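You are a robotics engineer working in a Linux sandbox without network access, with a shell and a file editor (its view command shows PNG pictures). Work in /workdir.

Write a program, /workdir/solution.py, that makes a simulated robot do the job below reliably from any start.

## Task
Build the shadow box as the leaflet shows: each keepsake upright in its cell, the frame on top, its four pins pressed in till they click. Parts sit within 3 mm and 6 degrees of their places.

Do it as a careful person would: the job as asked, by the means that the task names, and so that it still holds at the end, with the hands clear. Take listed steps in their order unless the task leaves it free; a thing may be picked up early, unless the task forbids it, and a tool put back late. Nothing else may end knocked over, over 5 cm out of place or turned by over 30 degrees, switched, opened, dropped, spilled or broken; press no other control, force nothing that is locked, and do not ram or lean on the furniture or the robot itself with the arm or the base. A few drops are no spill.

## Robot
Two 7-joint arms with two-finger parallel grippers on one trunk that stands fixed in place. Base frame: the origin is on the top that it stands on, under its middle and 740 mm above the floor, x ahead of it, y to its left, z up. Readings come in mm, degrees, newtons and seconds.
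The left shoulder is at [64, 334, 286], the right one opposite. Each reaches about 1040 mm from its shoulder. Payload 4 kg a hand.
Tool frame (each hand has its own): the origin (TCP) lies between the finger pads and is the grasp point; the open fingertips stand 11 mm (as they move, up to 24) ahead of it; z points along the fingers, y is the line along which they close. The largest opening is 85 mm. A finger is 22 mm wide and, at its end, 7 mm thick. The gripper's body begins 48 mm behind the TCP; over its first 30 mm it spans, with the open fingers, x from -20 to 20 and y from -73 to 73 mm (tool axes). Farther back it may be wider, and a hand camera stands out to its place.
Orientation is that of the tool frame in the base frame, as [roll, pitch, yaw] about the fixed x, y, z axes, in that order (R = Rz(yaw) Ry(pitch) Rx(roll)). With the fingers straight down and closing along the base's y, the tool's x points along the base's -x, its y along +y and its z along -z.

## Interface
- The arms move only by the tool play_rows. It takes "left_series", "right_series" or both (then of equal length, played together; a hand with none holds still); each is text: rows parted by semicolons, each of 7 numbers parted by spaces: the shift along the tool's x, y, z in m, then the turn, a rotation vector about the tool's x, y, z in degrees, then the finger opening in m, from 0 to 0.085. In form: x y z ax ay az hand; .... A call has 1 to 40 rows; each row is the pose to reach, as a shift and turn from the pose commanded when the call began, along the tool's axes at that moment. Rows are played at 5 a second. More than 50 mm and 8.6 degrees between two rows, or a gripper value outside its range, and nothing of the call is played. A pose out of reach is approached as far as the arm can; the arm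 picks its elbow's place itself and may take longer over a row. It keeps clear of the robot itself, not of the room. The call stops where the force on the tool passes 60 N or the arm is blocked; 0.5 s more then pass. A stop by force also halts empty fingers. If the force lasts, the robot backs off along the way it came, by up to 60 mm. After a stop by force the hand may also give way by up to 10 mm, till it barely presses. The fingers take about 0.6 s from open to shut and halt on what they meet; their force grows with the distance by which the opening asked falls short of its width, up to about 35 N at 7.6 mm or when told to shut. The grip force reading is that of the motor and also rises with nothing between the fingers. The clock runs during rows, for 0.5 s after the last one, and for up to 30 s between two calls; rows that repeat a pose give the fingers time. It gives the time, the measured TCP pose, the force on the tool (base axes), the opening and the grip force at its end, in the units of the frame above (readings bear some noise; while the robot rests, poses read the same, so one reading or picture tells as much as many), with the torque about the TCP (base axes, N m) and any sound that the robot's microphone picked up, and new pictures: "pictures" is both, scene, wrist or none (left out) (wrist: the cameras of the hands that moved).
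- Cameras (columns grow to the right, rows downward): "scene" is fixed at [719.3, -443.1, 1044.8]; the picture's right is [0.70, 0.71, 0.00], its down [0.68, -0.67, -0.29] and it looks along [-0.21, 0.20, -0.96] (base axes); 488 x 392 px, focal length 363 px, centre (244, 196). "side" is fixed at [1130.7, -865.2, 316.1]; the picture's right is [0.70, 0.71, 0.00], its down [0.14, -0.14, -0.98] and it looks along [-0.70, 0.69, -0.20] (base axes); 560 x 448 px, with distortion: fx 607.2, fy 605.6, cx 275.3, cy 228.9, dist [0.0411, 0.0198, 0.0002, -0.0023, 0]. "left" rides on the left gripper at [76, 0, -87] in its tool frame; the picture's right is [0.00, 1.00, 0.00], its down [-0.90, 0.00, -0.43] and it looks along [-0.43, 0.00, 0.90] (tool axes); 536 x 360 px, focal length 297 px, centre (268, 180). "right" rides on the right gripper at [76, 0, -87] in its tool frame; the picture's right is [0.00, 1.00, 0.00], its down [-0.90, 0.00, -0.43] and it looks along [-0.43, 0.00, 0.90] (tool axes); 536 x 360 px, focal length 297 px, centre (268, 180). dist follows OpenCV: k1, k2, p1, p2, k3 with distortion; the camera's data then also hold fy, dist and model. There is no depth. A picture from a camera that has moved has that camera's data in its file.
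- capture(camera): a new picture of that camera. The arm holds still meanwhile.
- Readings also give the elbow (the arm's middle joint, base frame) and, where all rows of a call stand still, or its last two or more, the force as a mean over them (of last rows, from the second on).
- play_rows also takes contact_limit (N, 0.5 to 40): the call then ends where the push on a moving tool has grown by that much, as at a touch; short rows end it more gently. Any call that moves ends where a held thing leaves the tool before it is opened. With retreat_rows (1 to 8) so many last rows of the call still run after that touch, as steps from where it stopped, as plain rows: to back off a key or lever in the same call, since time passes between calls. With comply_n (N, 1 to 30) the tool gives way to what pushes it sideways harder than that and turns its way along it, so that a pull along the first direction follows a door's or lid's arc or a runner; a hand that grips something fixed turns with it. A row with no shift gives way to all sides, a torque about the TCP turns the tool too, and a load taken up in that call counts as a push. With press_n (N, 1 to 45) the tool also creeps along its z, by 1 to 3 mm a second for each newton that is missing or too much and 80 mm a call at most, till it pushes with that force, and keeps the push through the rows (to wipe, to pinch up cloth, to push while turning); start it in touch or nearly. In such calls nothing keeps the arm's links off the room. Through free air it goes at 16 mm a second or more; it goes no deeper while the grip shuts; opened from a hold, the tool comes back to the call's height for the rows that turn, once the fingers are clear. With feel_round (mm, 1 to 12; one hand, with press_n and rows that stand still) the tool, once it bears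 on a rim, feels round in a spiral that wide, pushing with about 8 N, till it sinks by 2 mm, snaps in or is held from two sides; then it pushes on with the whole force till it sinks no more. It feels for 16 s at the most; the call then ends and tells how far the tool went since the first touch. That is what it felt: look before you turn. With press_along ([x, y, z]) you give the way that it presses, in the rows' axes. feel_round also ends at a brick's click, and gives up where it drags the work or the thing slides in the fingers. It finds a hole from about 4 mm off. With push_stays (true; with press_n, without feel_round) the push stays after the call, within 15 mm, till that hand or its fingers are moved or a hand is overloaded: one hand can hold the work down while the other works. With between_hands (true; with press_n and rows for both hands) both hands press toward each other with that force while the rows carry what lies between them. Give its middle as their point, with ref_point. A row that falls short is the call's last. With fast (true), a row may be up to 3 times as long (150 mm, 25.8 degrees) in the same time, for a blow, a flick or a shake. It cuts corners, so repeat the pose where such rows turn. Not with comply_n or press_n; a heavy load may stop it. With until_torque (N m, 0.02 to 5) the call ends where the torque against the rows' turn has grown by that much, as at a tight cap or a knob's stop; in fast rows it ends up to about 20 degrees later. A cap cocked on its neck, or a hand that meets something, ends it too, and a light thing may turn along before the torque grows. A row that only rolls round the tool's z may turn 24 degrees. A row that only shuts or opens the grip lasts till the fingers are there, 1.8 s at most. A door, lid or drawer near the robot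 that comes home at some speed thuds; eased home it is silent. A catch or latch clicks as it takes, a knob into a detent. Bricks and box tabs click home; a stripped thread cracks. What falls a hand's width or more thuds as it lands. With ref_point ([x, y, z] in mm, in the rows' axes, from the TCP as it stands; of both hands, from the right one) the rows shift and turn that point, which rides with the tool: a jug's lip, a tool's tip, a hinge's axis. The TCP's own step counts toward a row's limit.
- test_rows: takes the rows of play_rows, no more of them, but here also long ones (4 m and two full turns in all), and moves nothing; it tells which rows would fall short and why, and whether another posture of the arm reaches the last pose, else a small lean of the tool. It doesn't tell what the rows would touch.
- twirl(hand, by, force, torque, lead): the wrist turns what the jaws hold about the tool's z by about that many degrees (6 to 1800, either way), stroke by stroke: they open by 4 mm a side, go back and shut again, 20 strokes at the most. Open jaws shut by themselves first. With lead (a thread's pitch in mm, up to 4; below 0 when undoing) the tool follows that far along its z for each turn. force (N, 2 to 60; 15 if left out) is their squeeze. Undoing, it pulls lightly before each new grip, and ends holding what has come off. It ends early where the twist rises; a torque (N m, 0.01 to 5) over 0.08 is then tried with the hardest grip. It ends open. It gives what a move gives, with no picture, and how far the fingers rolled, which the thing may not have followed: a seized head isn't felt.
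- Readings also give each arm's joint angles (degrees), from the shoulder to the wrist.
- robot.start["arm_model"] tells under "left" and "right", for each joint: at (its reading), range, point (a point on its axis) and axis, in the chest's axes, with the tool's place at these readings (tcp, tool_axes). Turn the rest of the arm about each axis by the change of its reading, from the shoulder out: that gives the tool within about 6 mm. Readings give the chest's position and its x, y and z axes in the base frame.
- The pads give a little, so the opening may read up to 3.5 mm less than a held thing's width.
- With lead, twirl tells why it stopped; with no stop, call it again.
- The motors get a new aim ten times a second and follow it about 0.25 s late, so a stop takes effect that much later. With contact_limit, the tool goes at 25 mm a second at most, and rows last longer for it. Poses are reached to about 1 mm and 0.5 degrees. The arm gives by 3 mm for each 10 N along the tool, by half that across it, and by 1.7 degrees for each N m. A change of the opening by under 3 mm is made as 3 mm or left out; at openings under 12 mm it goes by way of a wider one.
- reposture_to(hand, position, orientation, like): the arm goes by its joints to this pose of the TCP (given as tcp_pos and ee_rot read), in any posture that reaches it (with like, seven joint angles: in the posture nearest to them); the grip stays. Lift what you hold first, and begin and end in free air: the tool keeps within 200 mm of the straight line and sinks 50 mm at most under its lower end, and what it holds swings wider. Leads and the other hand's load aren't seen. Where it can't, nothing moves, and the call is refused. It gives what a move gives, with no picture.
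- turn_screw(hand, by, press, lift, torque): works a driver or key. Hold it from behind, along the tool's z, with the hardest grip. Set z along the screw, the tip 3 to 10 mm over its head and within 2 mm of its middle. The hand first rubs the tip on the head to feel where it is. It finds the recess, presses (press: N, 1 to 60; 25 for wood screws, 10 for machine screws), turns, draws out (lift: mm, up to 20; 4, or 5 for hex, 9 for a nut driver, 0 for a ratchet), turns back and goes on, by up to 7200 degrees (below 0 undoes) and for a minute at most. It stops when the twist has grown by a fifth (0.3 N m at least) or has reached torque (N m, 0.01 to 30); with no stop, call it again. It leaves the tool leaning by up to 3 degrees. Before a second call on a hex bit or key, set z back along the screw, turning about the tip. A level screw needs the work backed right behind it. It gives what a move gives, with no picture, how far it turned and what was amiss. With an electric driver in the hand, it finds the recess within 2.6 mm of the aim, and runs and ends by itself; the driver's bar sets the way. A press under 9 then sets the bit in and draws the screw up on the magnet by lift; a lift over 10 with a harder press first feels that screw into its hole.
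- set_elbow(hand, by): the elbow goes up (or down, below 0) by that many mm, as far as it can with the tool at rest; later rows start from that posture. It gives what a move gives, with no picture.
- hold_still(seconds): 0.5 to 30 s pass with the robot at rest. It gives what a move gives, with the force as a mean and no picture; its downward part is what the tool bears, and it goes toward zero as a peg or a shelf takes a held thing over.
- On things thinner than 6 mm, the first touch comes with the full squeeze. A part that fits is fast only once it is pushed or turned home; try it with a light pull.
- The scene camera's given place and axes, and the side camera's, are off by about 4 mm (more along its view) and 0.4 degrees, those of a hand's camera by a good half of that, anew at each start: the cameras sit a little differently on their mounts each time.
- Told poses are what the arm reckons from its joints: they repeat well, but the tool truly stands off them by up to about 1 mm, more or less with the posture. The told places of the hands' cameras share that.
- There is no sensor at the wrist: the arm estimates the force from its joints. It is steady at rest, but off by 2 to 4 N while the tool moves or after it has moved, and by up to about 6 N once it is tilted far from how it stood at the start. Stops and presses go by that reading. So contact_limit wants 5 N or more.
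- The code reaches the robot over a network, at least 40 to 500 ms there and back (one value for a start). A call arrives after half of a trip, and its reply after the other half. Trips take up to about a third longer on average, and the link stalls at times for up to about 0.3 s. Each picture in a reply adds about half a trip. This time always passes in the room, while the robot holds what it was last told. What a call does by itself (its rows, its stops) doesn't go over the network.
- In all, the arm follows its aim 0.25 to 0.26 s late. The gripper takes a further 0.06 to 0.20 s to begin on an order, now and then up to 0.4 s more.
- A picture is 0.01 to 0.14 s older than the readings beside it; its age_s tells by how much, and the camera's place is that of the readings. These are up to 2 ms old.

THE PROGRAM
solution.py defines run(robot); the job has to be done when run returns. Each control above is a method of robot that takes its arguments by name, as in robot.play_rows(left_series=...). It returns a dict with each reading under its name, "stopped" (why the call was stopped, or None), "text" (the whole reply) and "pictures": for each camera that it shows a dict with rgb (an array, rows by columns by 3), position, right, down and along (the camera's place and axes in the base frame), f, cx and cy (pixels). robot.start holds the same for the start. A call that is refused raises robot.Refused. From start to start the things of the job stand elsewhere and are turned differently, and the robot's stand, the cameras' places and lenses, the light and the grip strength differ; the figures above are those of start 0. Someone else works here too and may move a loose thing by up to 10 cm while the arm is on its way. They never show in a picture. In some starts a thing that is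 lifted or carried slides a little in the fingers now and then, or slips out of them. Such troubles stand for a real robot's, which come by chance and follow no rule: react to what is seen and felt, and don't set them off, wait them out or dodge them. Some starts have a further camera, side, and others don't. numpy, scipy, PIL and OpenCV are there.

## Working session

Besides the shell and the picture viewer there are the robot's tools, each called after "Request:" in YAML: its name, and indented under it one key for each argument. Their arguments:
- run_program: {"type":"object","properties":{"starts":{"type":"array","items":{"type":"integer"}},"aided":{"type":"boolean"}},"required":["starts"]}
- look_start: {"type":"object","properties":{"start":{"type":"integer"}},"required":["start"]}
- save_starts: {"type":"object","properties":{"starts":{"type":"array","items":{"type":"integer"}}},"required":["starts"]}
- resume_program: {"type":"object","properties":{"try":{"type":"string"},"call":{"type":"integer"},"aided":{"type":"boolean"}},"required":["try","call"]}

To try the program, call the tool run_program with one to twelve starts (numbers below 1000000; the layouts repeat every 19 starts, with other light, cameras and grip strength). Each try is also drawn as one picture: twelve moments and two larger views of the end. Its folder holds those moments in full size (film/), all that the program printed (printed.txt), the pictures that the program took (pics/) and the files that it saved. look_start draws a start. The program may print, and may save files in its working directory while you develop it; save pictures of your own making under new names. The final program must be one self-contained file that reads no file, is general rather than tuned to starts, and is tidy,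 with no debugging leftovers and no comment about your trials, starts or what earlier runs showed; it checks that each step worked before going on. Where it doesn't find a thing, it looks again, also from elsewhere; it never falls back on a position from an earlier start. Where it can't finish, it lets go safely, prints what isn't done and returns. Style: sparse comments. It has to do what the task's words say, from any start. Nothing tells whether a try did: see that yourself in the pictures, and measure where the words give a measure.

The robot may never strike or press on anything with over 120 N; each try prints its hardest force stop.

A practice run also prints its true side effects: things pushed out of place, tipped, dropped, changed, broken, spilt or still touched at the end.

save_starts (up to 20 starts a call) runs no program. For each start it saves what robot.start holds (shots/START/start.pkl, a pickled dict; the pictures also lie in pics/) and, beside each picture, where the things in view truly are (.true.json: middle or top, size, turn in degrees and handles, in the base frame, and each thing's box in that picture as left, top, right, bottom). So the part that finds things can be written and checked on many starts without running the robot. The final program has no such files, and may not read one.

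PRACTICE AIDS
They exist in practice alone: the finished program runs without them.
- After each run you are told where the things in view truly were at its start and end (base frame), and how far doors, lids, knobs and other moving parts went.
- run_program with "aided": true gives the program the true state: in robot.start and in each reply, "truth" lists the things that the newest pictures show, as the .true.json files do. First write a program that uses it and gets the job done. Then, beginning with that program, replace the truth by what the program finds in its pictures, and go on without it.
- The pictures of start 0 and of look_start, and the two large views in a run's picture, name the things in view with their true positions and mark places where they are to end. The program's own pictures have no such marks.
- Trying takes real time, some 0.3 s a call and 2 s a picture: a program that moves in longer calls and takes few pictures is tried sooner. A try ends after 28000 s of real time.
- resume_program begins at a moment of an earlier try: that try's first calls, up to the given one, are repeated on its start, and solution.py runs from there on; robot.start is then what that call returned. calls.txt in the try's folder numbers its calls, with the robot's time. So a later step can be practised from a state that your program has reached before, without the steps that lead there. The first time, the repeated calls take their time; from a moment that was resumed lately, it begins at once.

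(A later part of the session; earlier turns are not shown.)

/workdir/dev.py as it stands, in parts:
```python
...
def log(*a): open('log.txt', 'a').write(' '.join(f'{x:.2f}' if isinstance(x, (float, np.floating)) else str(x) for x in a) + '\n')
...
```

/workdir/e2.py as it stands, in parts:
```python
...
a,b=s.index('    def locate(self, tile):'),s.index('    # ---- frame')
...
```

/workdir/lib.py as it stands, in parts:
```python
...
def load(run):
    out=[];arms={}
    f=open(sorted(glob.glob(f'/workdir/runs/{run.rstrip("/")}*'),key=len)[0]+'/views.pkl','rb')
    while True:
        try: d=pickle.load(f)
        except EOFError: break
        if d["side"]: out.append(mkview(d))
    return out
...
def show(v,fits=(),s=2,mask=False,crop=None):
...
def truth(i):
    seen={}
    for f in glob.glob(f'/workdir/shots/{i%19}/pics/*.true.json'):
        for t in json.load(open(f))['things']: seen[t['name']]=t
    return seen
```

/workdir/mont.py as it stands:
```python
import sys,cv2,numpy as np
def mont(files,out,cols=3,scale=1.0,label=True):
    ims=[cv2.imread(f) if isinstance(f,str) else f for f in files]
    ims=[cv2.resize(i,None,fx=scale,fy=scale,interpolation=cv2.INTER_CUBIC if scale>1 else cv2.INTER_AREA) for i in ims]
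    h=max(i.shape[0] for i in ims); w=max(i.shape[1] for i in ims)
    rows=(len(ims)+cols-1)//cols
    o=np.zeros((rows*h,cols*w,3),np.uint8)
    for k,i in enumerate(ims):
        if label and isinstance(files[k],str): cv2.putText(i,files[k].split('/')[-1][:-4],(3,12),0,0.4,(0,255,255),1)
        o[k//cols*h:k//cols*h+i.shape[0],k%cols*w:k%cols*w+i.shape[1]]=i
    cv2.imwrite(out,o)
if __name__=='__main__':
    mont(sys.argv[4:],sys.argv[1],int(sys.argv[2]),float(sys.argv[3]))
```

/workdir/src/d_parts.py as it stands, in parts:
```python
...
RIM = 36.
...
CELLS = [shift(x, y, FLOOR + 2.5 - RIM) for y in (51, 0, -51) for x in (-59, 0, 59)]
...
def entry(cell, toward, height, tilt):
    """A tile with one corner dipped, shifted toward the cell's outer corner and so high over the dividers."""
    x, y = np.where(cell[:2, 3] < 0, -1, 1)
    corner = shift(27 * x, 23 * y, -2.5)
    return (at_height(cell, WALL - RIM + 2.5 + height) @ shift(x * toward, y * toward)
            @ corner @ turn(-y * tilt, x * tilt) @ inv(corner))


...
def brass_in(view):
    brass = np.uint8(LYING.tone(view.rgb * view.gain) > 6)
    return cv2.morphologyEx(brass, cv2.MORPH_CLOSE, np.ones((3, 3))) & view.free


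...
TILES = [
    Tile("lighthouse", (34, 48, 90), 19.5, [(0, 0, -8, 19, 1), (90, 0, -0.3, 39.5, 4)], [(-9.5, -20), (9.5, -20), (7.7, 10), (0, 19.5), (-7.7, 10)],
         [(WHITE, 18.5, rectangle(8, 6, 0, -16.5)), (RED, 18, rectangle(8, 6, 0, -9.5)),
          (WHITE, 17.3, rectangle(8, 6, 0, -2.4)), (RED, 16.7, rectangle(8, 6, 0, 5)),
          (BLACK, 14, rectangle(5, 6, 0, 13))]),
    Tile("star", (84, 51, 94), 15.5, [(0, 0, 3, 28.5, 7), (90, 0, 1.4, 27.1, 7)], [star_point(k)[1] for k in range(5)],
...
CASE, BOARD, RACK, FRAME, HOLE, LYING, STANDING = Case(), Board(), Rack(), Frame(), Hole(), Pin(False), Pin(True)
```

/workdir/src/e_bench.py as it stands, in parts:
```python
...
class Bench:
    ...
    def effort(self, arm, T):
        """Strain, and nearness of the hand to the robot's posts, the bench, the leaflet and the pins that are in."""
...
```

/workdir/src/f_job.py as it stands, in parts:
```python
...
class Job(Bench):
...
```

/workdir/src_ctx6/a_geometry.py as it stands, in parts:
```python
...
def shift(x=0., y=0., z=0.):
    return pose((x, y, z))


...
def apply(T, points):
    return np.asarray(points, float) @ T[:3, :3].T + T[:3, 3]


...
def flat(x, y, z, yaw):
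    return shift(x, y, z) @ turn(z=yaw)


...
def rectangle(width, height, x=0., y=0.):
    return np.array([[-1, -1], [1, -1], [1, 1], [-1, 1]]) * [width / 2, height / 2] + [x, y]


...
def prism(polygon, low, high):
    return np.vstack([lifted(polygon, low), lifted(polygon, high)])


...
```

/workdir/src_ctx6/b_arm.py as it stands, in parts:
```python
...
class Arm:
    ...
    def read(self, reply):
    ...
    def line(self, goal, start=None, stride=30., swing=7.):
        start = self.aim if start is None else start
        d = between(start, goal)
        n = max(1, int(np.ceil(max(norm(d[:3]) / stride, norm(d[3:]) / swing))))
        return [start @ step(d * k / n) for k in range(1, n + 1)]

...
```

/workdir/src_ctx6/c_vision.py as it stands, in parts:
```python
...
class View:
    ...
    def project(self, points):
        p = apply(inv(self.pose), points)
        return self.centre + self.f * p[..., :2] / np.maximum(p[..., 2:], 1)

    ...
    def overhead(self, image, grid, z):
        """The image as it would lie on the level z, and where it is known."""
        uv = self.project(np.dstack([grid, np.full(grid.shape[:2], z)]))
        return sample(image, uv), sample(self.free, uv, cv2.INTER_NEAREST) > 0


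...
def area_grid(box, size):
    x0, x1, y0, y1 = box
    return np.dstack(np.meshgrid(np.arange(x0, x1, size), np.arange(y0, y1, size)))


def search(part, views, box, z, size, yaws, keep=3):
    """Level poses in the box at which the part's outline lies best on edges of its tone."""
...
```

View /workdir/v/a.png

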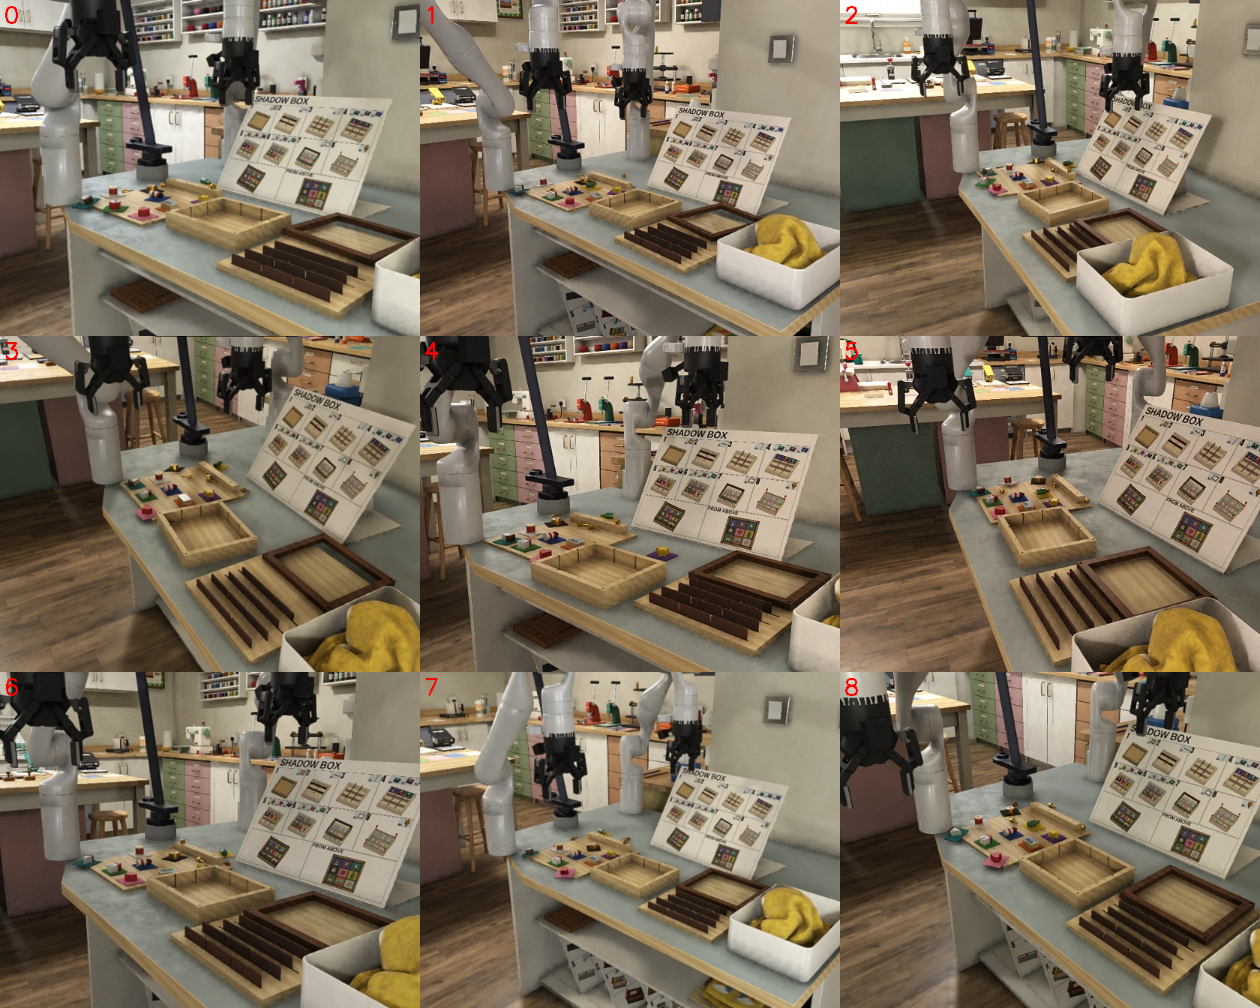

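```bash
cd /workdir && sed -n '131,150p' runs/043_start13/log.txt | cut -c1-300; echo; sed -n '217,266p' runs/043_start5/log.txt | cut -c1-260
```

```text
   gripped at [ 333.5 -125.2   39.9] err [ 0.1 -0.4  0.1 -0.2  0.1  0.2] F [0.7 0.6 2.4] w 27.20  
    #37 set_tile/hover r call 180
  in hand [ 0.54  2.82 -3.06  3.53 -1.44  0.14] 0.87 35.65 27.20
  case moved [-0.75  1.16 -0.75 -0.09] 0.97 97.41 [0.06 0.08 0.03]
   entered at [ 497.1 -129.5   61.6] err [-0.4  0.1 -0.9  0.1  0.3  0.1] F [2.4 1.4 1.9] w 27.20  
   down 8, short by -0.6 at [ 497.5 -129.6   49.4] err [-0.4 -0.3  0.6  0.   0.4  0.1] F [1.  0.3 3.1] w 27.20  
    #38 inspect/look_at r call 187
  case moved [ 0.66  0.83 -0.66 -0.4 ] 1.00 114.00 [0.08 0.04 0.03]
  rests [ 0.  0.  0. -0. -0.  0.] 0.88
    cp 12 call 187
STEP the boat 353.90
  located [ 153.  -293.3    8.7   30.4    0.5] 0.81
SETBACK the boat it is out of reach
   recover at [493.7 -80.6  70.1] err [ 0.3  0.1 -0.1  0.2  0.1 -0. ] F [1.4 1.4 1.1] w 85.20  
STEP the boat 359.70
  reposture right [-111.4  -64.5 -110.4   78.4  -39.8   77.   -92.8]
    #39 look_at_case/look_at r call 193
  case moved [-0.58  0.29  1.38 -0.07] 1.00 160.68 [0.07 0.05 0.04]
    #40 inspect/look_at r call 195
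  case moved [ 1.07 -0.46  0.08  0.01] 1.00 96.00 [0.05 0.07 0.04]

  seen [ 331.9 -203.9   10.3   -3.3    1.4] 0.97 0.97 1.00
   gripped at [ 334.5 -204.3   40.9] err [-0.8  0.1  0.2 -0.2 -0.1 -0.2] F [-0.7  0.5  0.8] w 23.90  
    #54 set_tile/hover r call 285
  in hand [ 0.91 -0.1   0.65  0.    1.64 -0.3 ] 1.00 35.00 23.90
  case moved [0.78 1.52 0.19 0.13] 0.87 75.58 [0.33 0.05 0.06]
   entered at [ 507.1 -258.8   57. ] err [ 0.   0.1  1.  -0.1 -0.2 -0.2] F [ 2.1 -2.5 -1.1] w 23.90  
   down 16, short by -1.4 at [ 507.4 -258.8   53.6] err [ 0.4  0.1  1.3 -0.  -0.2 -0.2] F [ 2.  -1.6 -0.5] w 23.90  
    #55 inspect/look_at r call 292
  case moved [ 2.99 -3.71  0.09  0.7 ] 1.00 80.00 [0.08 0.06 0.04]
  rests [ 0.  0.  0.  0.  0. -0.] 0.88
    cp 6 call 292
STEP the spool 585.60
  located [ 116.2 -198.4    8.2   37.1    1.9] 0.77
SETBACK the spool it is out of reach
   recover at [ 475.9 -211.5   69.2] err [-0.3  0.7  1.2 -0.1  0.1  0.1] F [ 0.8 -0.1 -0.7] w 85.30  
STEP the spool 591.40
    #56 look_at_case/look_at r call 296
  case moved [-0.03 -0.25 -0.37 -0.01] 1.00 193.00 [0.05 0.05 0.03]
  located [ 502.9 -276.9   13.    89.1    2.5] 0.12
    #57 locate/scan r call 299
board [ 248.5 -173.2    7.9   -0.1    0. ] 0.93 137.00
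  located [ 116.1 -198.4    8.2   37.7    1.8] 0.64
SETBACK the spool it is out of reach
   recover at [ 330.4 -180.2  329.6] err [ 0.3  0.1  0.5 -0.1 -0.2 -0. ] F [ 2.1  0.5 -4.1] w 85.30  
STEP the spool 603.60
    #58 look_at_case/look_at r call 303
  case moved [-0.1   0.37  0.08  0.03] 1.00 136.00 [0.07 0.06 0.04]
  located [ 349.6 -270.4    9.2   89.6    0.2] 0.50
  plan right 0.25 0.25 24
    #59 see_tile r call 306
  seen [ 345.7 -272.8    0.2   86.7    8.1] 0.42 0.96 0.43
  plan right 9.71 0.25 24
    #60 see_tile r call 309
  seen [ 346.  -271.5   -1.2  -96.2   14.9] 0.44 0.97 0.45
  plan right 13.93 0.25 24
    #61 see_tile r call 312
  seen [ 353.  -259.5   -3.1  177.9    6.4] 0.26 0.96 0.27
  test_rows right hand would fall short: row 8, 9, 10, 11, 12, 13, 14, 15, 16, 17, 18 (row 8: joint 6, 7 at its end (1 is at the shoulder); short by 2.0 mm and 78.0 degrees; another posture of the arm reaches the
  test_rows right hand would fall short: row 8, 9, 10, 11, 12, 13, 14, 15, 16, 17, 18 (row 8: joint 4, 6, 7 at its end (1 is at the shoulder); short by 3.0 mm and 80.0 degrees; another posture of the arm reaches 
  test_rows right hand would fall short: row 8, 9, 10, 11, 12, 13, 14, 15 (row 8: joint 6, 7 at its end (1 is at the shoulder); short by 14.0 mm and 101.0 degrees; another posture of the arm reaches the last pose
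  test_rows right hand would fall short: row 8, 9, 10, 11, 12, 13, 14, 15, 16, 17, 18 (row 8: joint 6, 7 at its end (1 is at the shoulder); short by 2.0 mm and 78.0 degrees; another posture of the arm reaches the
  test_rows right hand would fall short: row 8, 9, 10, 11, 12, 13, 14, 15 (row 8: joint 6, 7 at its end (1 is at the shoulder); short by 15.0 mm and 107.0 degrees; another posture of the arm reaches the last pose
  plan right 14.89 0.00 24
    #62 see_tile r call 320
  seen [ 352.5 -269.5    3.2  -92.     7.5] 0.30 0.88 0.35
  plan right 5.07 1.25 24
    #63 see_tile r call 323
  seen [ 350.  -293.9   18.2   88.    23.4] 0.60 0.91 0.66
SETBACK the spool its place cannot be made out
   recover at [ 354.3 -264.4   63.3] err [ 0.1 -0.1  0.3  0.1 -0.   0. ] F [ 1.7 -0.1 -3.1] w 69.90  
```

```bash
cd /workdir && cat > t13.py <<'EOF'
from lib import *
import sys
def stub(i):
    start=pickle.load(open(f'shots/{i}/start.pkl','rb'))
    job=Job(types.SimpleNamespace(start=start)); t=truth(i)
    c=t['keepsake case']; job.case=flat(c['middle'][0],c['middle'][1],RIM,c['turn'] if 'turn' in c else c['turned'])
    job.board=shift(248,-173,8)
    return job,t
if __name__=='__main__':
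  print(truth(0)['boat tile'])
  for i in range(19):
    job,t=stub(i); out=[]
    for tile,cell in zip(TILES,CELLS):
        d=t.get(tile.name+' tile')
        if not d: continue
        T=flat(d['middle'][0],d['middle'][1],10.5 if d['middle'][2]>12 else 2.5,d.get('turn',d.get('turned')))
        best=take=np.inf
        for arm,g in product((job.right,job.left),tile.grasps):
            e=job.effort(arm,T@g.pose)+g.cost
            take=min(take,e)
            if e<best: best=min(best,e+max(job.effort(arm,job.case@P@g.pose) for P in (entry(cell,0,0,10),cell)))
        if best>3: out.append(f'{tile.name}{d["middle"][:2]} take {take:.1f} all {best:.1f}')
    print(i,out)
EOF
python3 t13.py
```

```text
{'name': 'boat tile', 'centre': [150.0, -320.0, 17.0], 'size': [54.0, 46.0, 19.0], 'yaw': 105.0, 'tilt': 15, 'foot_top_z': [0.0, 34.0]}Traceback (most recent call last):
  File "/workdir/t13.py", line 12, in <module>
    job,t=stub(i); out=[]
          ~~~~^^^
  File "/workdir/t13.py", line 6, in stub
    c=t['keepsake case']; job.case=flat(c['middle'][0],c['middle'][1],RIM,c['turn'] if 'turn' in c else c['turned'])
                                        ~^^^^^^^^^^
KeyError: 'middle'
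```

```bash
cd /workdir && sed -i "s/'middle'/'centre'/g; s/\"middle\"/\"centre\"/g; s/c\['turn'\] if 'turn' in c else c\['turned'\]/c['yaw']/; s/d.get('turn',d.get('turned'))/d['yaw']/" t13.py && time python3 t13.py | tail -19
```

```text
0 ['boat[150.0, -320.0] take 1.0 all 12.8', 'spool[130.0, -228.0] take 1.6 all 4.2']
1 []
2 ['boat[163.0, -282.0] take 1.5 all 4.2']
3 ['boat[163.0, -282.0] take 1.5 all 7.1']
4 []
5 ['spool[117.0, -198.0] take 0.0 all 3.8']
6 []
7 ['boat[165.0, -293.0] take 2.0 all 13.0']
8 ['spool[137.0, -237.0] take 0.2 all 3.1']
9 ['boat[163.0, -282.0] take 1.5 all 3.6']
10 []
11 []
12 ['boat[163.0, -282.0] take 1.5 all 3.6']
13 ['boat[155.0, -295.0] take 2.0 all inf']
14 []
15 ['boat[163.0, -282.0] take 1.5 all 3.6']
16 []
17 []
18 []
real	0m26.995s
user	0m26.256s
sys	0m0.172s
```

```bash
cd /workdir && awk '/STEP a pin/{p=1} p' runs/043_start15/log.txt | grep -v "case moved\|^board" | sed -E 's/ err \[[^]]*\]//' | cut -c1-200 | head -120
```

```text
STEP a pin 659.30
    #67 pin_views/scan r call 335
pins [(False, 224.0, -77.0, 14.0, 143, 0.79), (True, 322.0, -53.0, 31.0, 76, 0.69), (False, 137.0, -71.0, 15.0, -110, 0.64)]
  plan right 8.41 4.00 13
    #68 look_at_pin/look_at r call 338
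  close [(False, 223.0, -76.4, 14.4, 150, 0.89)]
  plan right 16.59 4.00 13
    #69 take_pin r call 341
  two views [ 0.03  0.03 -0.   -1.31  0.68  0.  ] 0.85
   gripped at [241.9 -88.3  34.6] F [-1.  -1.4  7.7] w 12.40  
   laid at [ 326.  -135.4   34.7] F [0.2 0.9 2.5] w 12.40 stopped in row 6 (right hand): the force on the tool changed by as muc 
  plan right 0.31 0.00 13
    #70 look_at_pin/look_at r call 352
  close [(False, 301.8, -137.2, 14.3, 178, 0.86)]
  plan right 0.86 0.00 13
    #71 take_pin r call 355
  two views [ 0.15  0.08 -0.02 -0.17  2.34  0.  ] 0.88
   in the way at [ 313.3 -137.9   34.2] F [0.4 0.1 2.1] w 17.90 stopped in row 6 (right hand): the force on the tool changed by as muc 
   gripped at [ 313.4 -137.8   34.4] F [0.1 0.  1.9] w 12.90  
    #72 insert_pin/hover r call 361
  in hand [-1.5   0.19  0.6  -0.81  0.09  0.  ] 0.76 37.48 12.90
  hole [-0.45  1.66] 1.00 13.00
   peck 5.2 at [ 603.9 -281.2   72.3] F [ 1.  -0.3  3.4] w 12.90  
   in 10.5 at [ 604.1 -281.4   67. ] F [ 0.6 -0.7  5.5] w 12.90  
    #73 press_pin/hover r call 369
   pressed 3.7 at [ 601.9 -262.6   87.5] F [-3.8 -0.1 20.3] w 0.00  
   pressed -0.5 at [ 601.5 -262.5   83.3] F [-4.  -0.1 18.2] w 0.00  ['heard: snap']
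    cp 3 call 373
STEP a pin 741.80
  plan right 0.00 0.00 13
    #74 look_at_pin/look_at r call 376
  close [(True, 322.4, -51.2, 31.1, -135, 0.91)]
  plan right 0.00 0.00 13
    #75 take_pin r call 379
  two views [-0.05  0.08  0.03 -0.01  0.04 -0.  ] 0.81
   gripped at [322.2 -51.2  56.7] F [-0.3  0.1  0.8] w 12.90  
    #76 insert_pin/hover r call 385
  in hand [-0.78  0.42 -0.72  1.01 -6.13 -0.  ] 0.70 33.76 12.90
  hole [1.45 0.15] 1.00 16.00
   peck 5.7 at [ 595.9 -103.2   87.1] F [-0.4  0.8  0.9] w 12.90  
   in 10.2 at [ 596.2 -103.1   82.6] F [-1.1  0.1  4.6] w 12.90  
    #77 press_pin/hover r call 393
   pressed 4.9 at [599.9 -98.9  88.3] F [-0.8 -0.6 19.6] w 0.00  
   pressed -0.4 at [599.3 -98.6  83. ] F [-2.   0.3 17.3] w 0.00  ['heard: snap']
    cp 2 call 397
STEP a pin 783.30
  plan left 7.00 2.00 13
    #78 look_at_pin/look_at l call 403
  close [(False, 137.4, -64.8, 14.2, -110, 0.85)]
  plan left 12.58 4.00 13
    #79 take_pin l call 406
  two views [ 1.69  0.7  -0.26 -0.44 -3.17  0.  ] 0.83
   in the way at [134.7 -75.7  49.5] F [-0.1  2.1 -0.7] w 18.40 stopped in row 5 (left hand): the force on the tool changed by as much 
SETBACK a pin something is in the way of the fingers
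   recover at [134.7 -75.7  49.5] F [-0.1  2.1 -0.7] w 18.40 stopped in row 5 (left hand): the force on the tool changed by as much 
STEP a pin 812.00
    #80 pin_views/scan r call 416
pins [(False, 135.0, -69.0, 15.0, -103, 0.5)]
  plan left 7.00 2.00 13
    #81 look_at_pin/look_at l call 422
  close [(False, 136.7, -62.8, 14.4, -109, 0.84)]
  test_rows left hand would fall short: row 8, 14, 15 (row 8: joint 6, 7 at its end (1 is at the shoulder); short by 1.0 mm and 8.0 degrees; another posture of the arm reaches the last pose)
  test_rows left hand would fall short: row 8, 13, 14, 15 (row 8: joint 6, 7 at its end (1 is at the shoulder); short by 1.0 mm and 8.0 degrees; another posture of the arm reaches the last pose)
  plan left 15.45 4.50 31
    #82 take_pin l call 427
  two views [-2.31 -0.06  0.36 -0.57 -2.2   0.  ] 0.68
   gripped at [130.7 -63.5  31.7] F [-1.3 -0.1  8.9] w 30.80  
   laid at [ 297.9 -127.3   34.2] F [-1.5 -0.5 -0.7] w 30.80  
  plan right 0.92 0.00 13
    #83 look_at_pin/look_at r call 441
  close [(False, 301.2, -130.3, 14.5, -179, 0.88)]
  reposture right [ -81.3  -50.9 -122.   120.2  -36.3   39.2  -80.9]
  plan right 0.92 0.00 13
    #84 take_pin r call 446
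  two views [-0.53 -0.31  0.07  1.44  3.1   0.  ] 0.76
   gripped at [ 313.2 -129.8   34.6] F [-1.  -0.7  3. ] w 12.90  
    #85 insert_pin/hover r call 452
  in hand [-1.12  0.3   0.39  1.36 -0.97  0.  ] 0.85 47.00 12.90
  hole [-1.04  1.44] 1.00 13.00
   peck 5.7 at [ 425.9 -282.4   72.5] F [ 0.6 -1.8  3.9] w 13.10  
   in 11.5 at [ 425.6 -282.2   66.7] F [ 0.5 -2.6  5.6] w 13.10  
    #86 press_pin/hover r call 461
   pressed -0.3 at [ 415.4 -264.2   83.1] F [-2.8  0.8 19. ] w 0.00  ['heard: snap']
    cp 1 call 464
STEP a pin 930.90
    #87 pin_views/scan r call 467
pins []
    #88 pin_views/scan r call 470
pins []
    #89 pin_views/scan l call 476
pins [(False, 205.0, -29.0, 14.0, 146, 0.55)]
  plan left 31.82 6.50 31
    #90 look_at_pin/look_at l call 479
  close [(False, 202.9, -28.9, 14.4, 151, 0.8)]
  plan left 25.78 6.50 31
    #91 take_pin l call 482
  two views [-0.02 -0.07  0.22  0.35 -4.66 -0.  ] 0.75
   in the way at [207.2 -13.9  49.6] F [0.2 0.7 0.5] w 36.30 stopped in row 3 (left hand): the force on the tool changed by as much 
SETBACK a pin something is in the way of the fingers
   recover at [207.2 -13.9  49.6] F [0.2 0.7 0.5] w 36.30 stopped in row 3 (left hand): the force on the tool changed by as much 
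STEP a pin 969.40
    #92 pin_views/scan r call 492
pins []
    #93 pin_views/scan r call 495
pins []
    #94 pin_views/scan l call 501
pins [(False, 204.0, -29.0, 6.0, 146, 0.57)]
  plan right 29.37 6.50 31
    #95 look_at_pin/look_at r call 507
  close [(False, 202.0, -29.4, 14.7, 151, 0.86)]
  plan right 26.62 6.50 31
    #96 take_pin r call 510
  two views [-0.03 -0.03 -0.07  0.29  1.19  0.  ] 0.83
   in the way at [204.9 -14.9  49.5] F [-0.6  0.7  1.4] w 36.30 stopped in row 4 (right hand): the force on the tool changed by as muc 
SETBACK a pin something is in the way of the fingers
   recover at [204.9 -14.9  49.5] F [-0.6  0.7  1.4] w 36.30 stopped in row 4 (right hand): the force on the tool changed by as muc 
STEP a pin 1026.50
    #97 pin_views/scan r call 517
pins []
    #98 pin_views/scan r call 520
```

```bash
cd /workdir && rm -f v/a.png; python3 - <<'EOF'
from lib import *
import re
ims=[]
for d in sorted(glob.glob('runs/043*')):
    L=open(d+'/log.txt').read()
    m=re.search(r'#(\d+) pin_views/scan',L)
    if not m: continue
    v=load(d[5:]+'/')[int(m.group(1))]
    v.name=d[9:]
    g=area_grid((40,440,-340,110),1.1)[::-1]
    im,_=v.overhead(v.rgb*v.gain,g,14)
    im=np.ascontiguousarray(im.clip(0,255).astype(np.uint8)[...,::-1]); cv2.putText(im,d[9:],(5,20),0,.6,(0,255,255),2)
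    ims.append(im)
mont(ims,'v/a.png',4)
EOF
```

```text
(no output)
```

View /workdir/v/a.png

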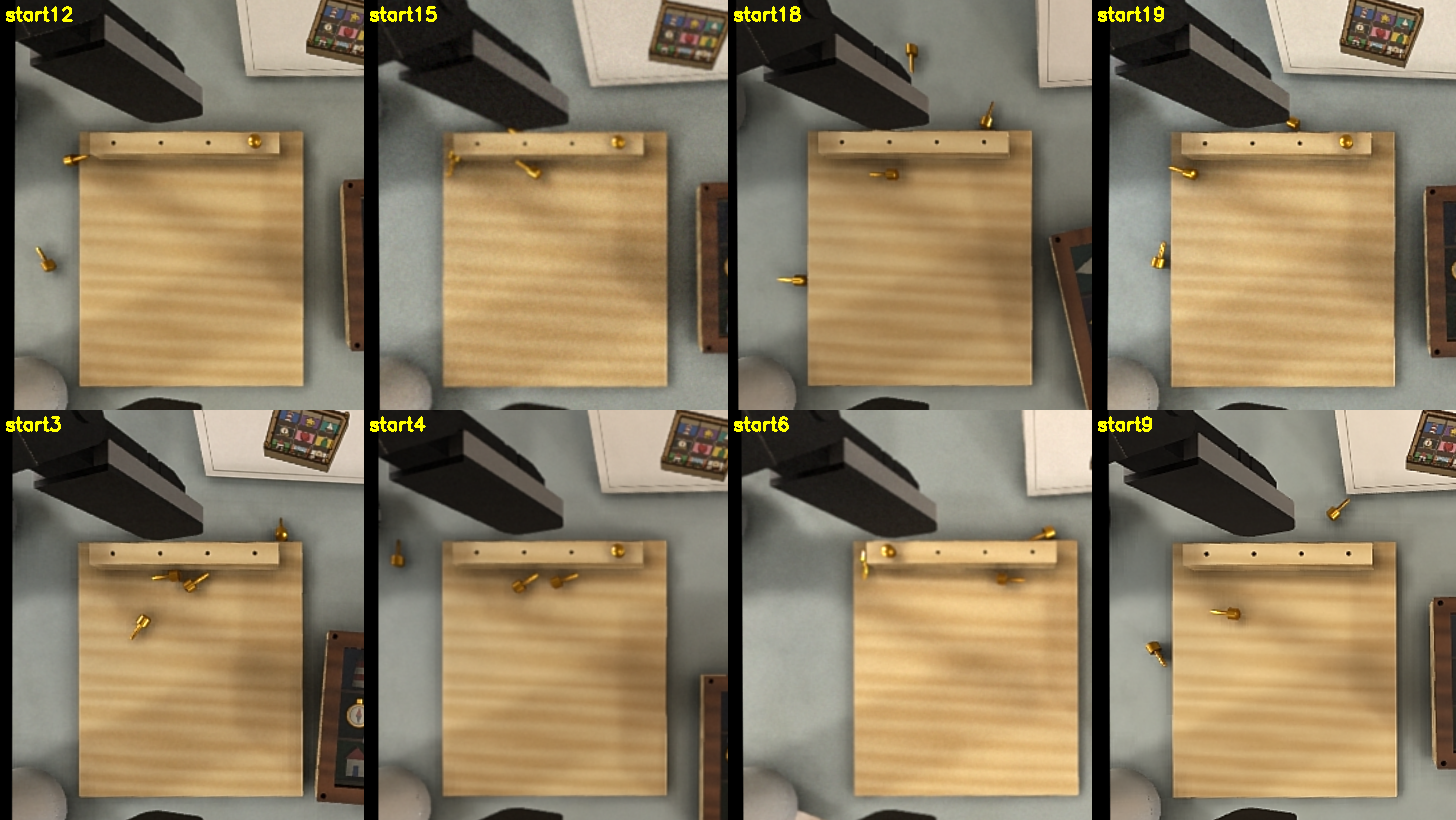

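```bash
cd /workdir && rm -f v/a.png; cat > t14.py <<'EOF'
from lib import *
import sys,re
def wire(im,v,T,pts,s,crop,col=(255,0,255)):
    p=(v.project(apply(T,pts))+.5-np.array(crop[:2]))*s
    n=len(p)//2
    for a,b in [(i,(i+1)%n) for i in range(n)]+[(n+i,n+(i+1)%n) for i in range(n)]+[(i,n+i) for i in range(n)]:
        cv2.line(im,tuple(np.int32(p[a]*16).tolist()),tuple(np.int32(p[b]*16).tolist()),col,1,cv2.LINE_AA,4)
def board_at(run,k):
    L=open(f'runs/{run}/log.txt').read(); L=L[:L.index(f'#{k} ')]
    b=[float(x) for x in re.findall(r'^board \[(.*?)\]',L,re.M)[-1].split()]
    return flat(b[0],b[1],8,b[3])
if __name__=='__main__':
  ims=[]
  for a in sys.argv[1:]:
    run,ks=a.split(':'); vs=load(run+'/')
    for k in map(int,ks.split(',')):
        B=board_at(run,k); crop=(118,20,418,240); im=show(vs[k],s=2,crop=crop)
        wire(im,vs[k],B,BOARD.body,2,crop,(0,255,0)); wire(im,vs[k],B,prism(rectangle(200,24,0,122.5),0,23),2,crop); ims.append(im)
  mont(ims,'v/a.png',2)
EOF
python3 t14.py 043_start15:90,95,78,68
```

```text
(no output)
```

View /workdir/v/a.png

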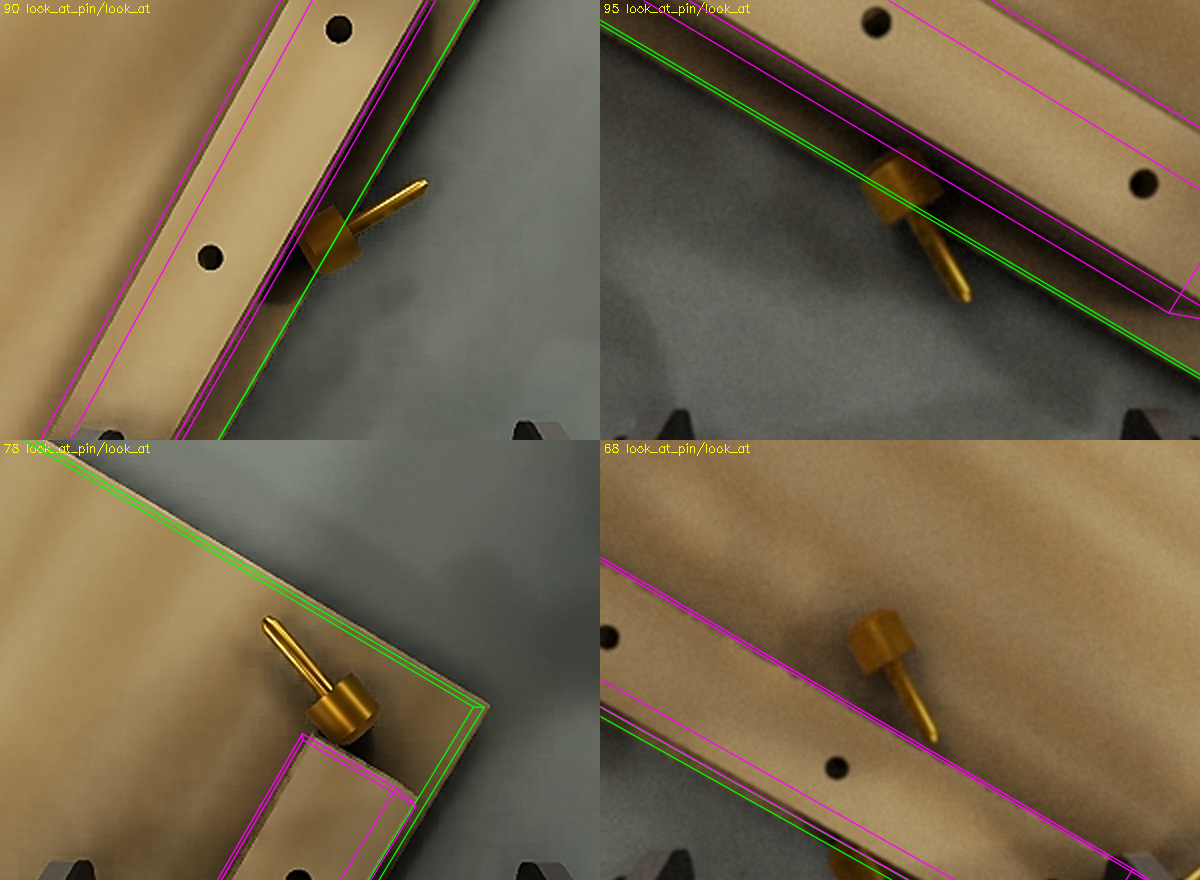

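```bash
cd /workdir && cat > pl.sh <<'EOF'
# pl.sh run from to : compact log
sed -n "$2,$3p" runs/$1/log.txt | grep -v "case moved\|^board\|test_rows\|recover at\|pins \[\]" | sed -E 's/ err \[[^]]*\]//; s/stopped in row.*/STOP/; s/ +/ /g; s/\/(look_at|hover|scan)//; s/ call / c/' | cut -c1-170 | awk '/^ #/{printf "%s",$0; next} {print}'
EOF
chmod +x pl.sh; ./pl.sh 043_start6 336 380; echo ======; ./pl.sh 043_start9 372 525
```

```text
 plan right 0.00 0.00 13
 #83 take_pin r c418 two views [-0.42 -0.04 -0.27 -0.01 -0.01 -0. ] 0.83
 gripped at [221.2 -47. 57. ] F [0.2 0.1 0.7] w 12.90 
 #84 insert_pin r c424 in hand [ 0.56 0.84 -0.13 0.04 -1.96 0. ] 0.69 35.28 12.90
 hole [ 0.96 -0.56] 1.00 16.00
 peck 0.4 at [ 670.4 -265.9 93.5] F [-0.8 -1.2 -0.3] w 12.90 STOP
 peck 0.3 at [ 670.8 -265.5 93.9] F [-0.9 -0.9 0.9] w 12.90 STOP
 peck 5.9 at [ 669.1 -265.2 88.7] F [-3. -1.3 1.7] w 12.90 
 in 8.4 at [ 669.4 -265. 86.2] F [-4.3 -1.2 8.1] w 12.90 
 #85 press_pin r c438 pressed 4.8 at [ 672.9 -266.7 89.3] F [-4.7 -1.7 19.4] w 0.00 
 pressed 4.7 at [ 673.1 -266.5 89.2] F [-6.6 -2. 23.9] w 0.00 
 pressed 4.6 at [ 673.4 -266.4 89.1] F [-7.6 -2.3 26.8] w 0.00 
 pressed 4.5 at [ 673.7 -266.5 89. ] F [-9.3 -2.5 31.1] w 0.00 
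 pressed 4.4 at [ 673.9 -266.4 88.9] F [-8.9 -2.3 34.8] w 0.00 
 pressed 4.1 at [ 674.3 -266.2 88.6] F [-10.8 -2.6 39.3] w 0.00 
SETBACK a pin it does not click
STEP a pin 859.30
 #86 press_pin r c451 pressed 3.4 at [ 675. -265.2 87.8] F [-4.1 -0.6 16.7] w 0.00 
 pressed 2.9 at [ 674.5 -265.2 87.3] F [-4. -0.3 19.8] w 0.00 
 pressed -1.6 at [ 673.7 -265.5 82.8] F [-5. -1.6 17.7] w 0.00 ['heard: snap']
 cp 2 c456
STEP a pin 872.00
 #87 pin_views r c459pins [(False, 189.0, -61.0, 14.0, 116, 0.48), (False, 386.0, 8.0, 6.0, -120, 0.43)]
 plan right 8.00 4.00 31
 #88 look_at_pin r c462 close [(False, 190.2, -55.0, 14.3, -98, 0.85)]
 plan right 7.75 3.00 31
 #89 take_pin r c465 two views [ 0.72 -0.07 0.12 0.19 -1.29 -0. ] 0.40
SETBACK a pin it is no longer where it was
STEP a pin 894.70
 #90 pin_views r c470pins [(False, 190.0, -53.0, 15.0, -83, 0.56), (False, 384.0, 14.0, 6.0, -175, 0.47)]
 plan right 7.95 3.00 31
======
 cp 2 c485
STEP a pin 952.90
 plan right 6.00 0.00 13
 #91 look_at_pin r c493 close []
 #92 pin_views r c496pins [(False, 399.0, -265.0, 7.0, 96, 0.82)]
 plan left 10.03 5.00 31
 #93 look_at_pin l c502 close [(False, 396.7, -264.1, 6.5, 97, 0.86)]
 plan left 9.81 4.00 31
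 #94 take_pin l c505 two views [ 1.57 0.11 -0.25 0.34 -0.22 0. ] 0.68
 gripped at [ 392.6 -261. 26.8] F [1.2 0.9 1.7] w 30.80 
SETBACK a pin it slipped out of the fingers
STEP a pin 1000.80
 #95 pin_views r c518pins [(False, 406.0, -279.0, 7.0, 4, 0.69), (False, 456.0, 99.0, 7.0, 174, 0.41)]
 plan left 7.00 2.00 13
 #96 look_at_pin l c524 close [(False, 429.4, -269.9, 54.3, 167, 0.64), (False, 392.4, -279.6, 6.4, 179, 0.58)]
 plan left 6.95 1.00 13
 #97 take_pin l c527 two views [-0.9 -0.01 0.01 -0.38 -4.54 -0. ] 0.60
 gripped at [ 394.4 -280. 25.7] F [ 0.1 -0.6 3.9] w 12.80 
 laid at [ 305.3 -216.1 34.8] F [-0.2 -0.8 0.2] w 12.80 
 plan right 1.59 0.00 13
 #98 look_at_pin r c541 close [(False, 316.8, -211.5, 14.6, 60, 0.63)]
 plan left 11.00 0.00 13
 #99 take_pin l c547 two views [-0.93 2.38 1.62 -0.94 -0.21 0. ] 0.79
 gripped at [ 311.9 -216.1 32.2] F [-1. -0.8 3.6] w 12.80 
 laid at [ 309.1 -214.3 32.7] F [ 1.5 -1.8 1. ] w 12.80 
 plan right 1.59 0.00 13
 #100 look_at_pin r c561 close [(False, 315.1, -209.7, 14.4, 62, 0.62)]
 plan left 17.00 0.00 13
 #101 take_pin l c567 two views [-0.85 2.49 1.63 -1.93 -0.03 -0. ] 0.81
 gripped at [ 309. -215.2 32.1] F [-0.5 0.8 3. ] w 12.80 
 laid at [ 309.4 -216.1 33.2] F [ 0.4 -0.2 -0.1] w 12.80 
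 plan right 1.59 0.00 13
 #102 look_at_pin r c581 close [(False, 309.1, -211.1, 14.5, 116, 0.62)]
 plan right 4.14 0.00 13
 #103 take_pin r c589 two views [ -0.39 0.4 0.14 -0.16 -12.92 0. ] 0.93
 gripped at [ 314.9 -222.4 33.9] F [-0.7 0.2 8.2] w 12.80 
 #104 insert_pin r c595 in hand [ 1.73 0.05 -0.81 0.48 -6.1 -0. ] 0.83 34.00 12.80
 hole [-1.94 2.96] 0.20 2.00
 #105 regain_case r c597 #106 insert_pin r c599 in hand [ 1.65 -0.74 0.77 0.05 -11.04 0.03] 0.80 45.00 12.80
 hole [0.2 0.38] 1.00 9.00
 peck -24.9 at [ 443.3 -127.1 93.2] F [-1.2 -2.1 7.1] w 12.80 STOP
 peck -12.6 at [ 464.9 -161.8 106.5] F [ 0.6 -0.4 3. ] w 12.80 STOP
 peck 1.9 at [ 476.5 -179. 105.3] F [-0.7 -0.1 2.1] w 12.80 STOP
 peck 2.6 at [ 478.2 -181.9 104.6] F [-2.2 0.3 7. ] w 12.80 
 peck 1.9 at [ 475.9 -182.2 105.3] F [-0.2 0.1 3.1] w 12.80 STOP
 peck 2.5 at [ 479.1 -180.2 104.7] F [ 1.9 -2. 3.1] w 12.80 STOP
 peck 2.0 at [ 475.7 -176.9 105.2] F [ 0.7 -1.9 2.5] w 12.80 STOP
 peck 1.6 at [ 479.3 -183.3 105.6] F [-1.2 3. 2.6] w 12.80 STOP
SETBACK a pin STOP
STEP a pin 1241.80
 #107 pin_views r c631pins [(False, 463.0, -313.0, 7.0, 71, 0.61)]
 plan right 1.47 0.00 13
 #108 look_at_pin r c634 close [(False, 442.3, -287.8, 6.5, 115, 0.5)]
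 #109 pin_views r c637pins [(False, 195.0, 46.0, 6.0, -76, 0.69), (False, 456.0, 100.0, 7.0, 168, 0.52)]
 plan right 1.47 0.00 13
 #110 look_at_pin r c640 close [(False, 196.0, 46.9, 6.4, -79, 0.84)]
 plan right 1.47 0.00 13
 #111 take_pin r c643 two views [-0.36 -0.1 -0.05 0.89 -0.88 -0. ] 0.84
 gripped at [193.1 58.7 26. ] F [ 0.9 -1. 3.2] w 12.80 
 #112 insert_pin r c649 in hand [-0.16 -0.66 0.1 -0.22 0.64 0. ] 1.00 60.00 12.80
 hole [0. 0.] 0.00 0.00
 #113 regain_case r c651 #114 insert_pin r c653 in hand [ 0.08 -0.23 -0.11 0.76 0.39 0. ] 0.95 54.00 12.80
 hole [0.29 0.5 ] 1.00 10.00
 peck 6.2 at [ 446.5 -157.1 71.8] F [-1. -1.6 0.9] w 12.80 
 in 10.6 at [ 446.6 -157.2 67.4] F [-1.9 -2.2 8.3] w 13.20 
 #115 press_pin r c661 pressed -1.4 at [ 432.4 -139.5 82.6] F [-4.8 -2.4 17.6] w 0.00 ['heard: snap']
 cp 1 c664
STEP a pin 1315.70
 reposture right [-17.2 64.5 -86.4 106.7 66.4 79.5 59.7]
 plan right 6.70 0.00 13
 #116 look_at_pin r c669 close []
 #117 pin_views r c672 #118 pin_views r c675pins [(False, 413.0, 149.0, 7.0, -12, 0.44)]
 plan right 9.53 0.00 13
 #119 look_at_pin r c678 close []
 #120 pin_views l c684 #121 pin_views l c687 #122 pin_views r c693 #123 pin_views r c696pins [(False, 637.0, 134.0, 6.0, 144, 0.44)]
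 plan left 9.77 0.00 13
 #124 look_at_pin l c702 close [(False, 659.0, 135.2, 6.4, 167, 0.46)]
 #125 look_at_case r c707pins [(False, 531.0, -163.0, 42.0, 96, 0.58)]
 plan right 3.41 0.00 13
 #126 look_at_pin r c710 close [(False, 526.4, -165.6, 42.6, -118, 0.59)]
 plan right 4.51 0.67 13
 #127 take_pin r c713 two views [-0.24 0.09 0.32 1.24 4.16 -0. ] 0.10
SETBACK a pin it is no longer where it was
STEP a pin 1435.00
 #128 pin_views r c718 #129 pin_views r c721
```

```bash
cd /workdir && for r in 3 6 15 18 19 12; do echo == $r; grep -B3 "SETBACK a pin" runs/043_start$r/log.txt | grep "#\|two views\|SETBACK" | cut -c1-90 | tr '\n' ' ' | sed -E 's/ +/ /g; s/SETBACK a pin/!/g; s/ call [0-9]+//g' | cut -c1-900; echo; done; cat > t15.py <<'EOF'
from lib import *
import sys
ims=[]
for a in sys.argv[2:]:
    run,ks=a.split(':'); vs=load(run+'/')
    for k in map(int,ks.split(',')):
        v=vs[k]; b=brass_in(v); crop=(188,70,348,220)
        im=show(v,s=2,crop=crop); m=cv2.resize(b[crop[1]:crop[3],crop[0]:crop[2]],None,fx=2,fy=2,interpolation=0)
        cv2.drawContours(im,cv2.findContours(m,cv2.RETR_LIST,1)[0],-1,(255,0,0),1); ims.append(im)
mont(ims,'v/a.png',int(sys.argv[1]))
EOF
rm -f v/a.png; python3 t15.py 4 043_start9:98,99,102,103,96,108 043_start6:88,89
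```

```text
== 3
 #76 take_pin r two views [-0.96 0. -0.01 -0.9 -0.95 -0. ] 0.28 ! it is no longer where it was #83 take_pin l two views [-1.56 -0.19 -0.2 0.47 -0.21 -0. ] 0.81 ! something is in the way of the fingers #85 look_at_pin/look_at l ! stopped in row 26 (left hand): the arm was blocked (upper arm on something o ! stopped in row 4 (left hand): the arm was blocked (upper arm on something ou #88 take_pin l two views [-0.59 -0.04 -0.17 0.25 -2.73 0. ] 0.00 ! it is no longer where it was #91 take_pin l two views [-0.7 -0.11 -0.04 0.02 0.96 -0. ] 0.79 ! something is in the way of the fingers 

== 6
 #80 take_pin r two views [ 0.85 -0.02 -0.08 1.42 -10.26 -0. ] 0.77 ! something is in the way of the fingers ! it does not click #89 take_pin r two views [ 0.72 -0.07 0.12 0.19 -1.29 -0. ] 0.40 ! it is no longer where it was #92 take_pin r two views [ 0.27 -0.35 0.19 -1.24 5.67 -0.01] 0.39 ! it is no longer where it was #99 take_pin r two views [ 0.72 -0.09 -0. -0.22 0.97 -0. ] 0.42 ! it is no longer where it was #102 take_pin l two views [ 0.32 -0.7 -0.76 -3.22 -3.68 0.01] 0.87 ! something is in the way of the fingers #105 take_pin l two views [ 0.4 -0.58 -0.05 -2.45 -2.44 0.01] 0.87 ! something is in the way of the fingers #108 take_pin r two views [ 0.79 -0.18 -0.02 0.66 1.21 -0. ] 0.41 ! it is no longer where it was #111 take_pin r two views [ 0. 0.59 1.24 -2.31 -0.08 -0. ] 0.41 ! it is no longer where it was 

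== 15
 #79 take_pin l two views [ 1.69 0.7 -0.26 -0.44 -3.17 0. ] 0.83 ! something is in the way of the fingers #91 take_pin l two views [-0.02 -0.07 0.22 0.35 -4.66 -0. ] 0.75 ! something is in the way of the fingers #96 take_pin r two views [-0.03 -0.03 -0.07 0.29 1.19 0. ] 0.83 ! something is in the way of the fingers #101 take_pin r two views [-1.06 -0.08 0.2 0.86 1.47 0. ] 0.82 ! something is in the way of the fingers #106 take_pin l two views [ 0.43 0. 0.09 -0.09 3.57 0. ] 0.00 ! it is no longer where it was #118 take_pin r two views [ 0.86 -0.04 0.02 0.8 -5.36 0. ] 0.01 ! it is no longer where it was 

== 18
 #69 take_pin r two views [-2.05 0.12 0.3 0.24 2.33 0. ] 0.34 ! it is no longer where it was 

== 19
 #86 take_pin l two views [-0.94 -0.04 0.09 0.42 -4.26 -0. ] 0.77 ! something is in the way of the fingers 

== 12
! it does not go into its hole ! it does not go into its hole 
```

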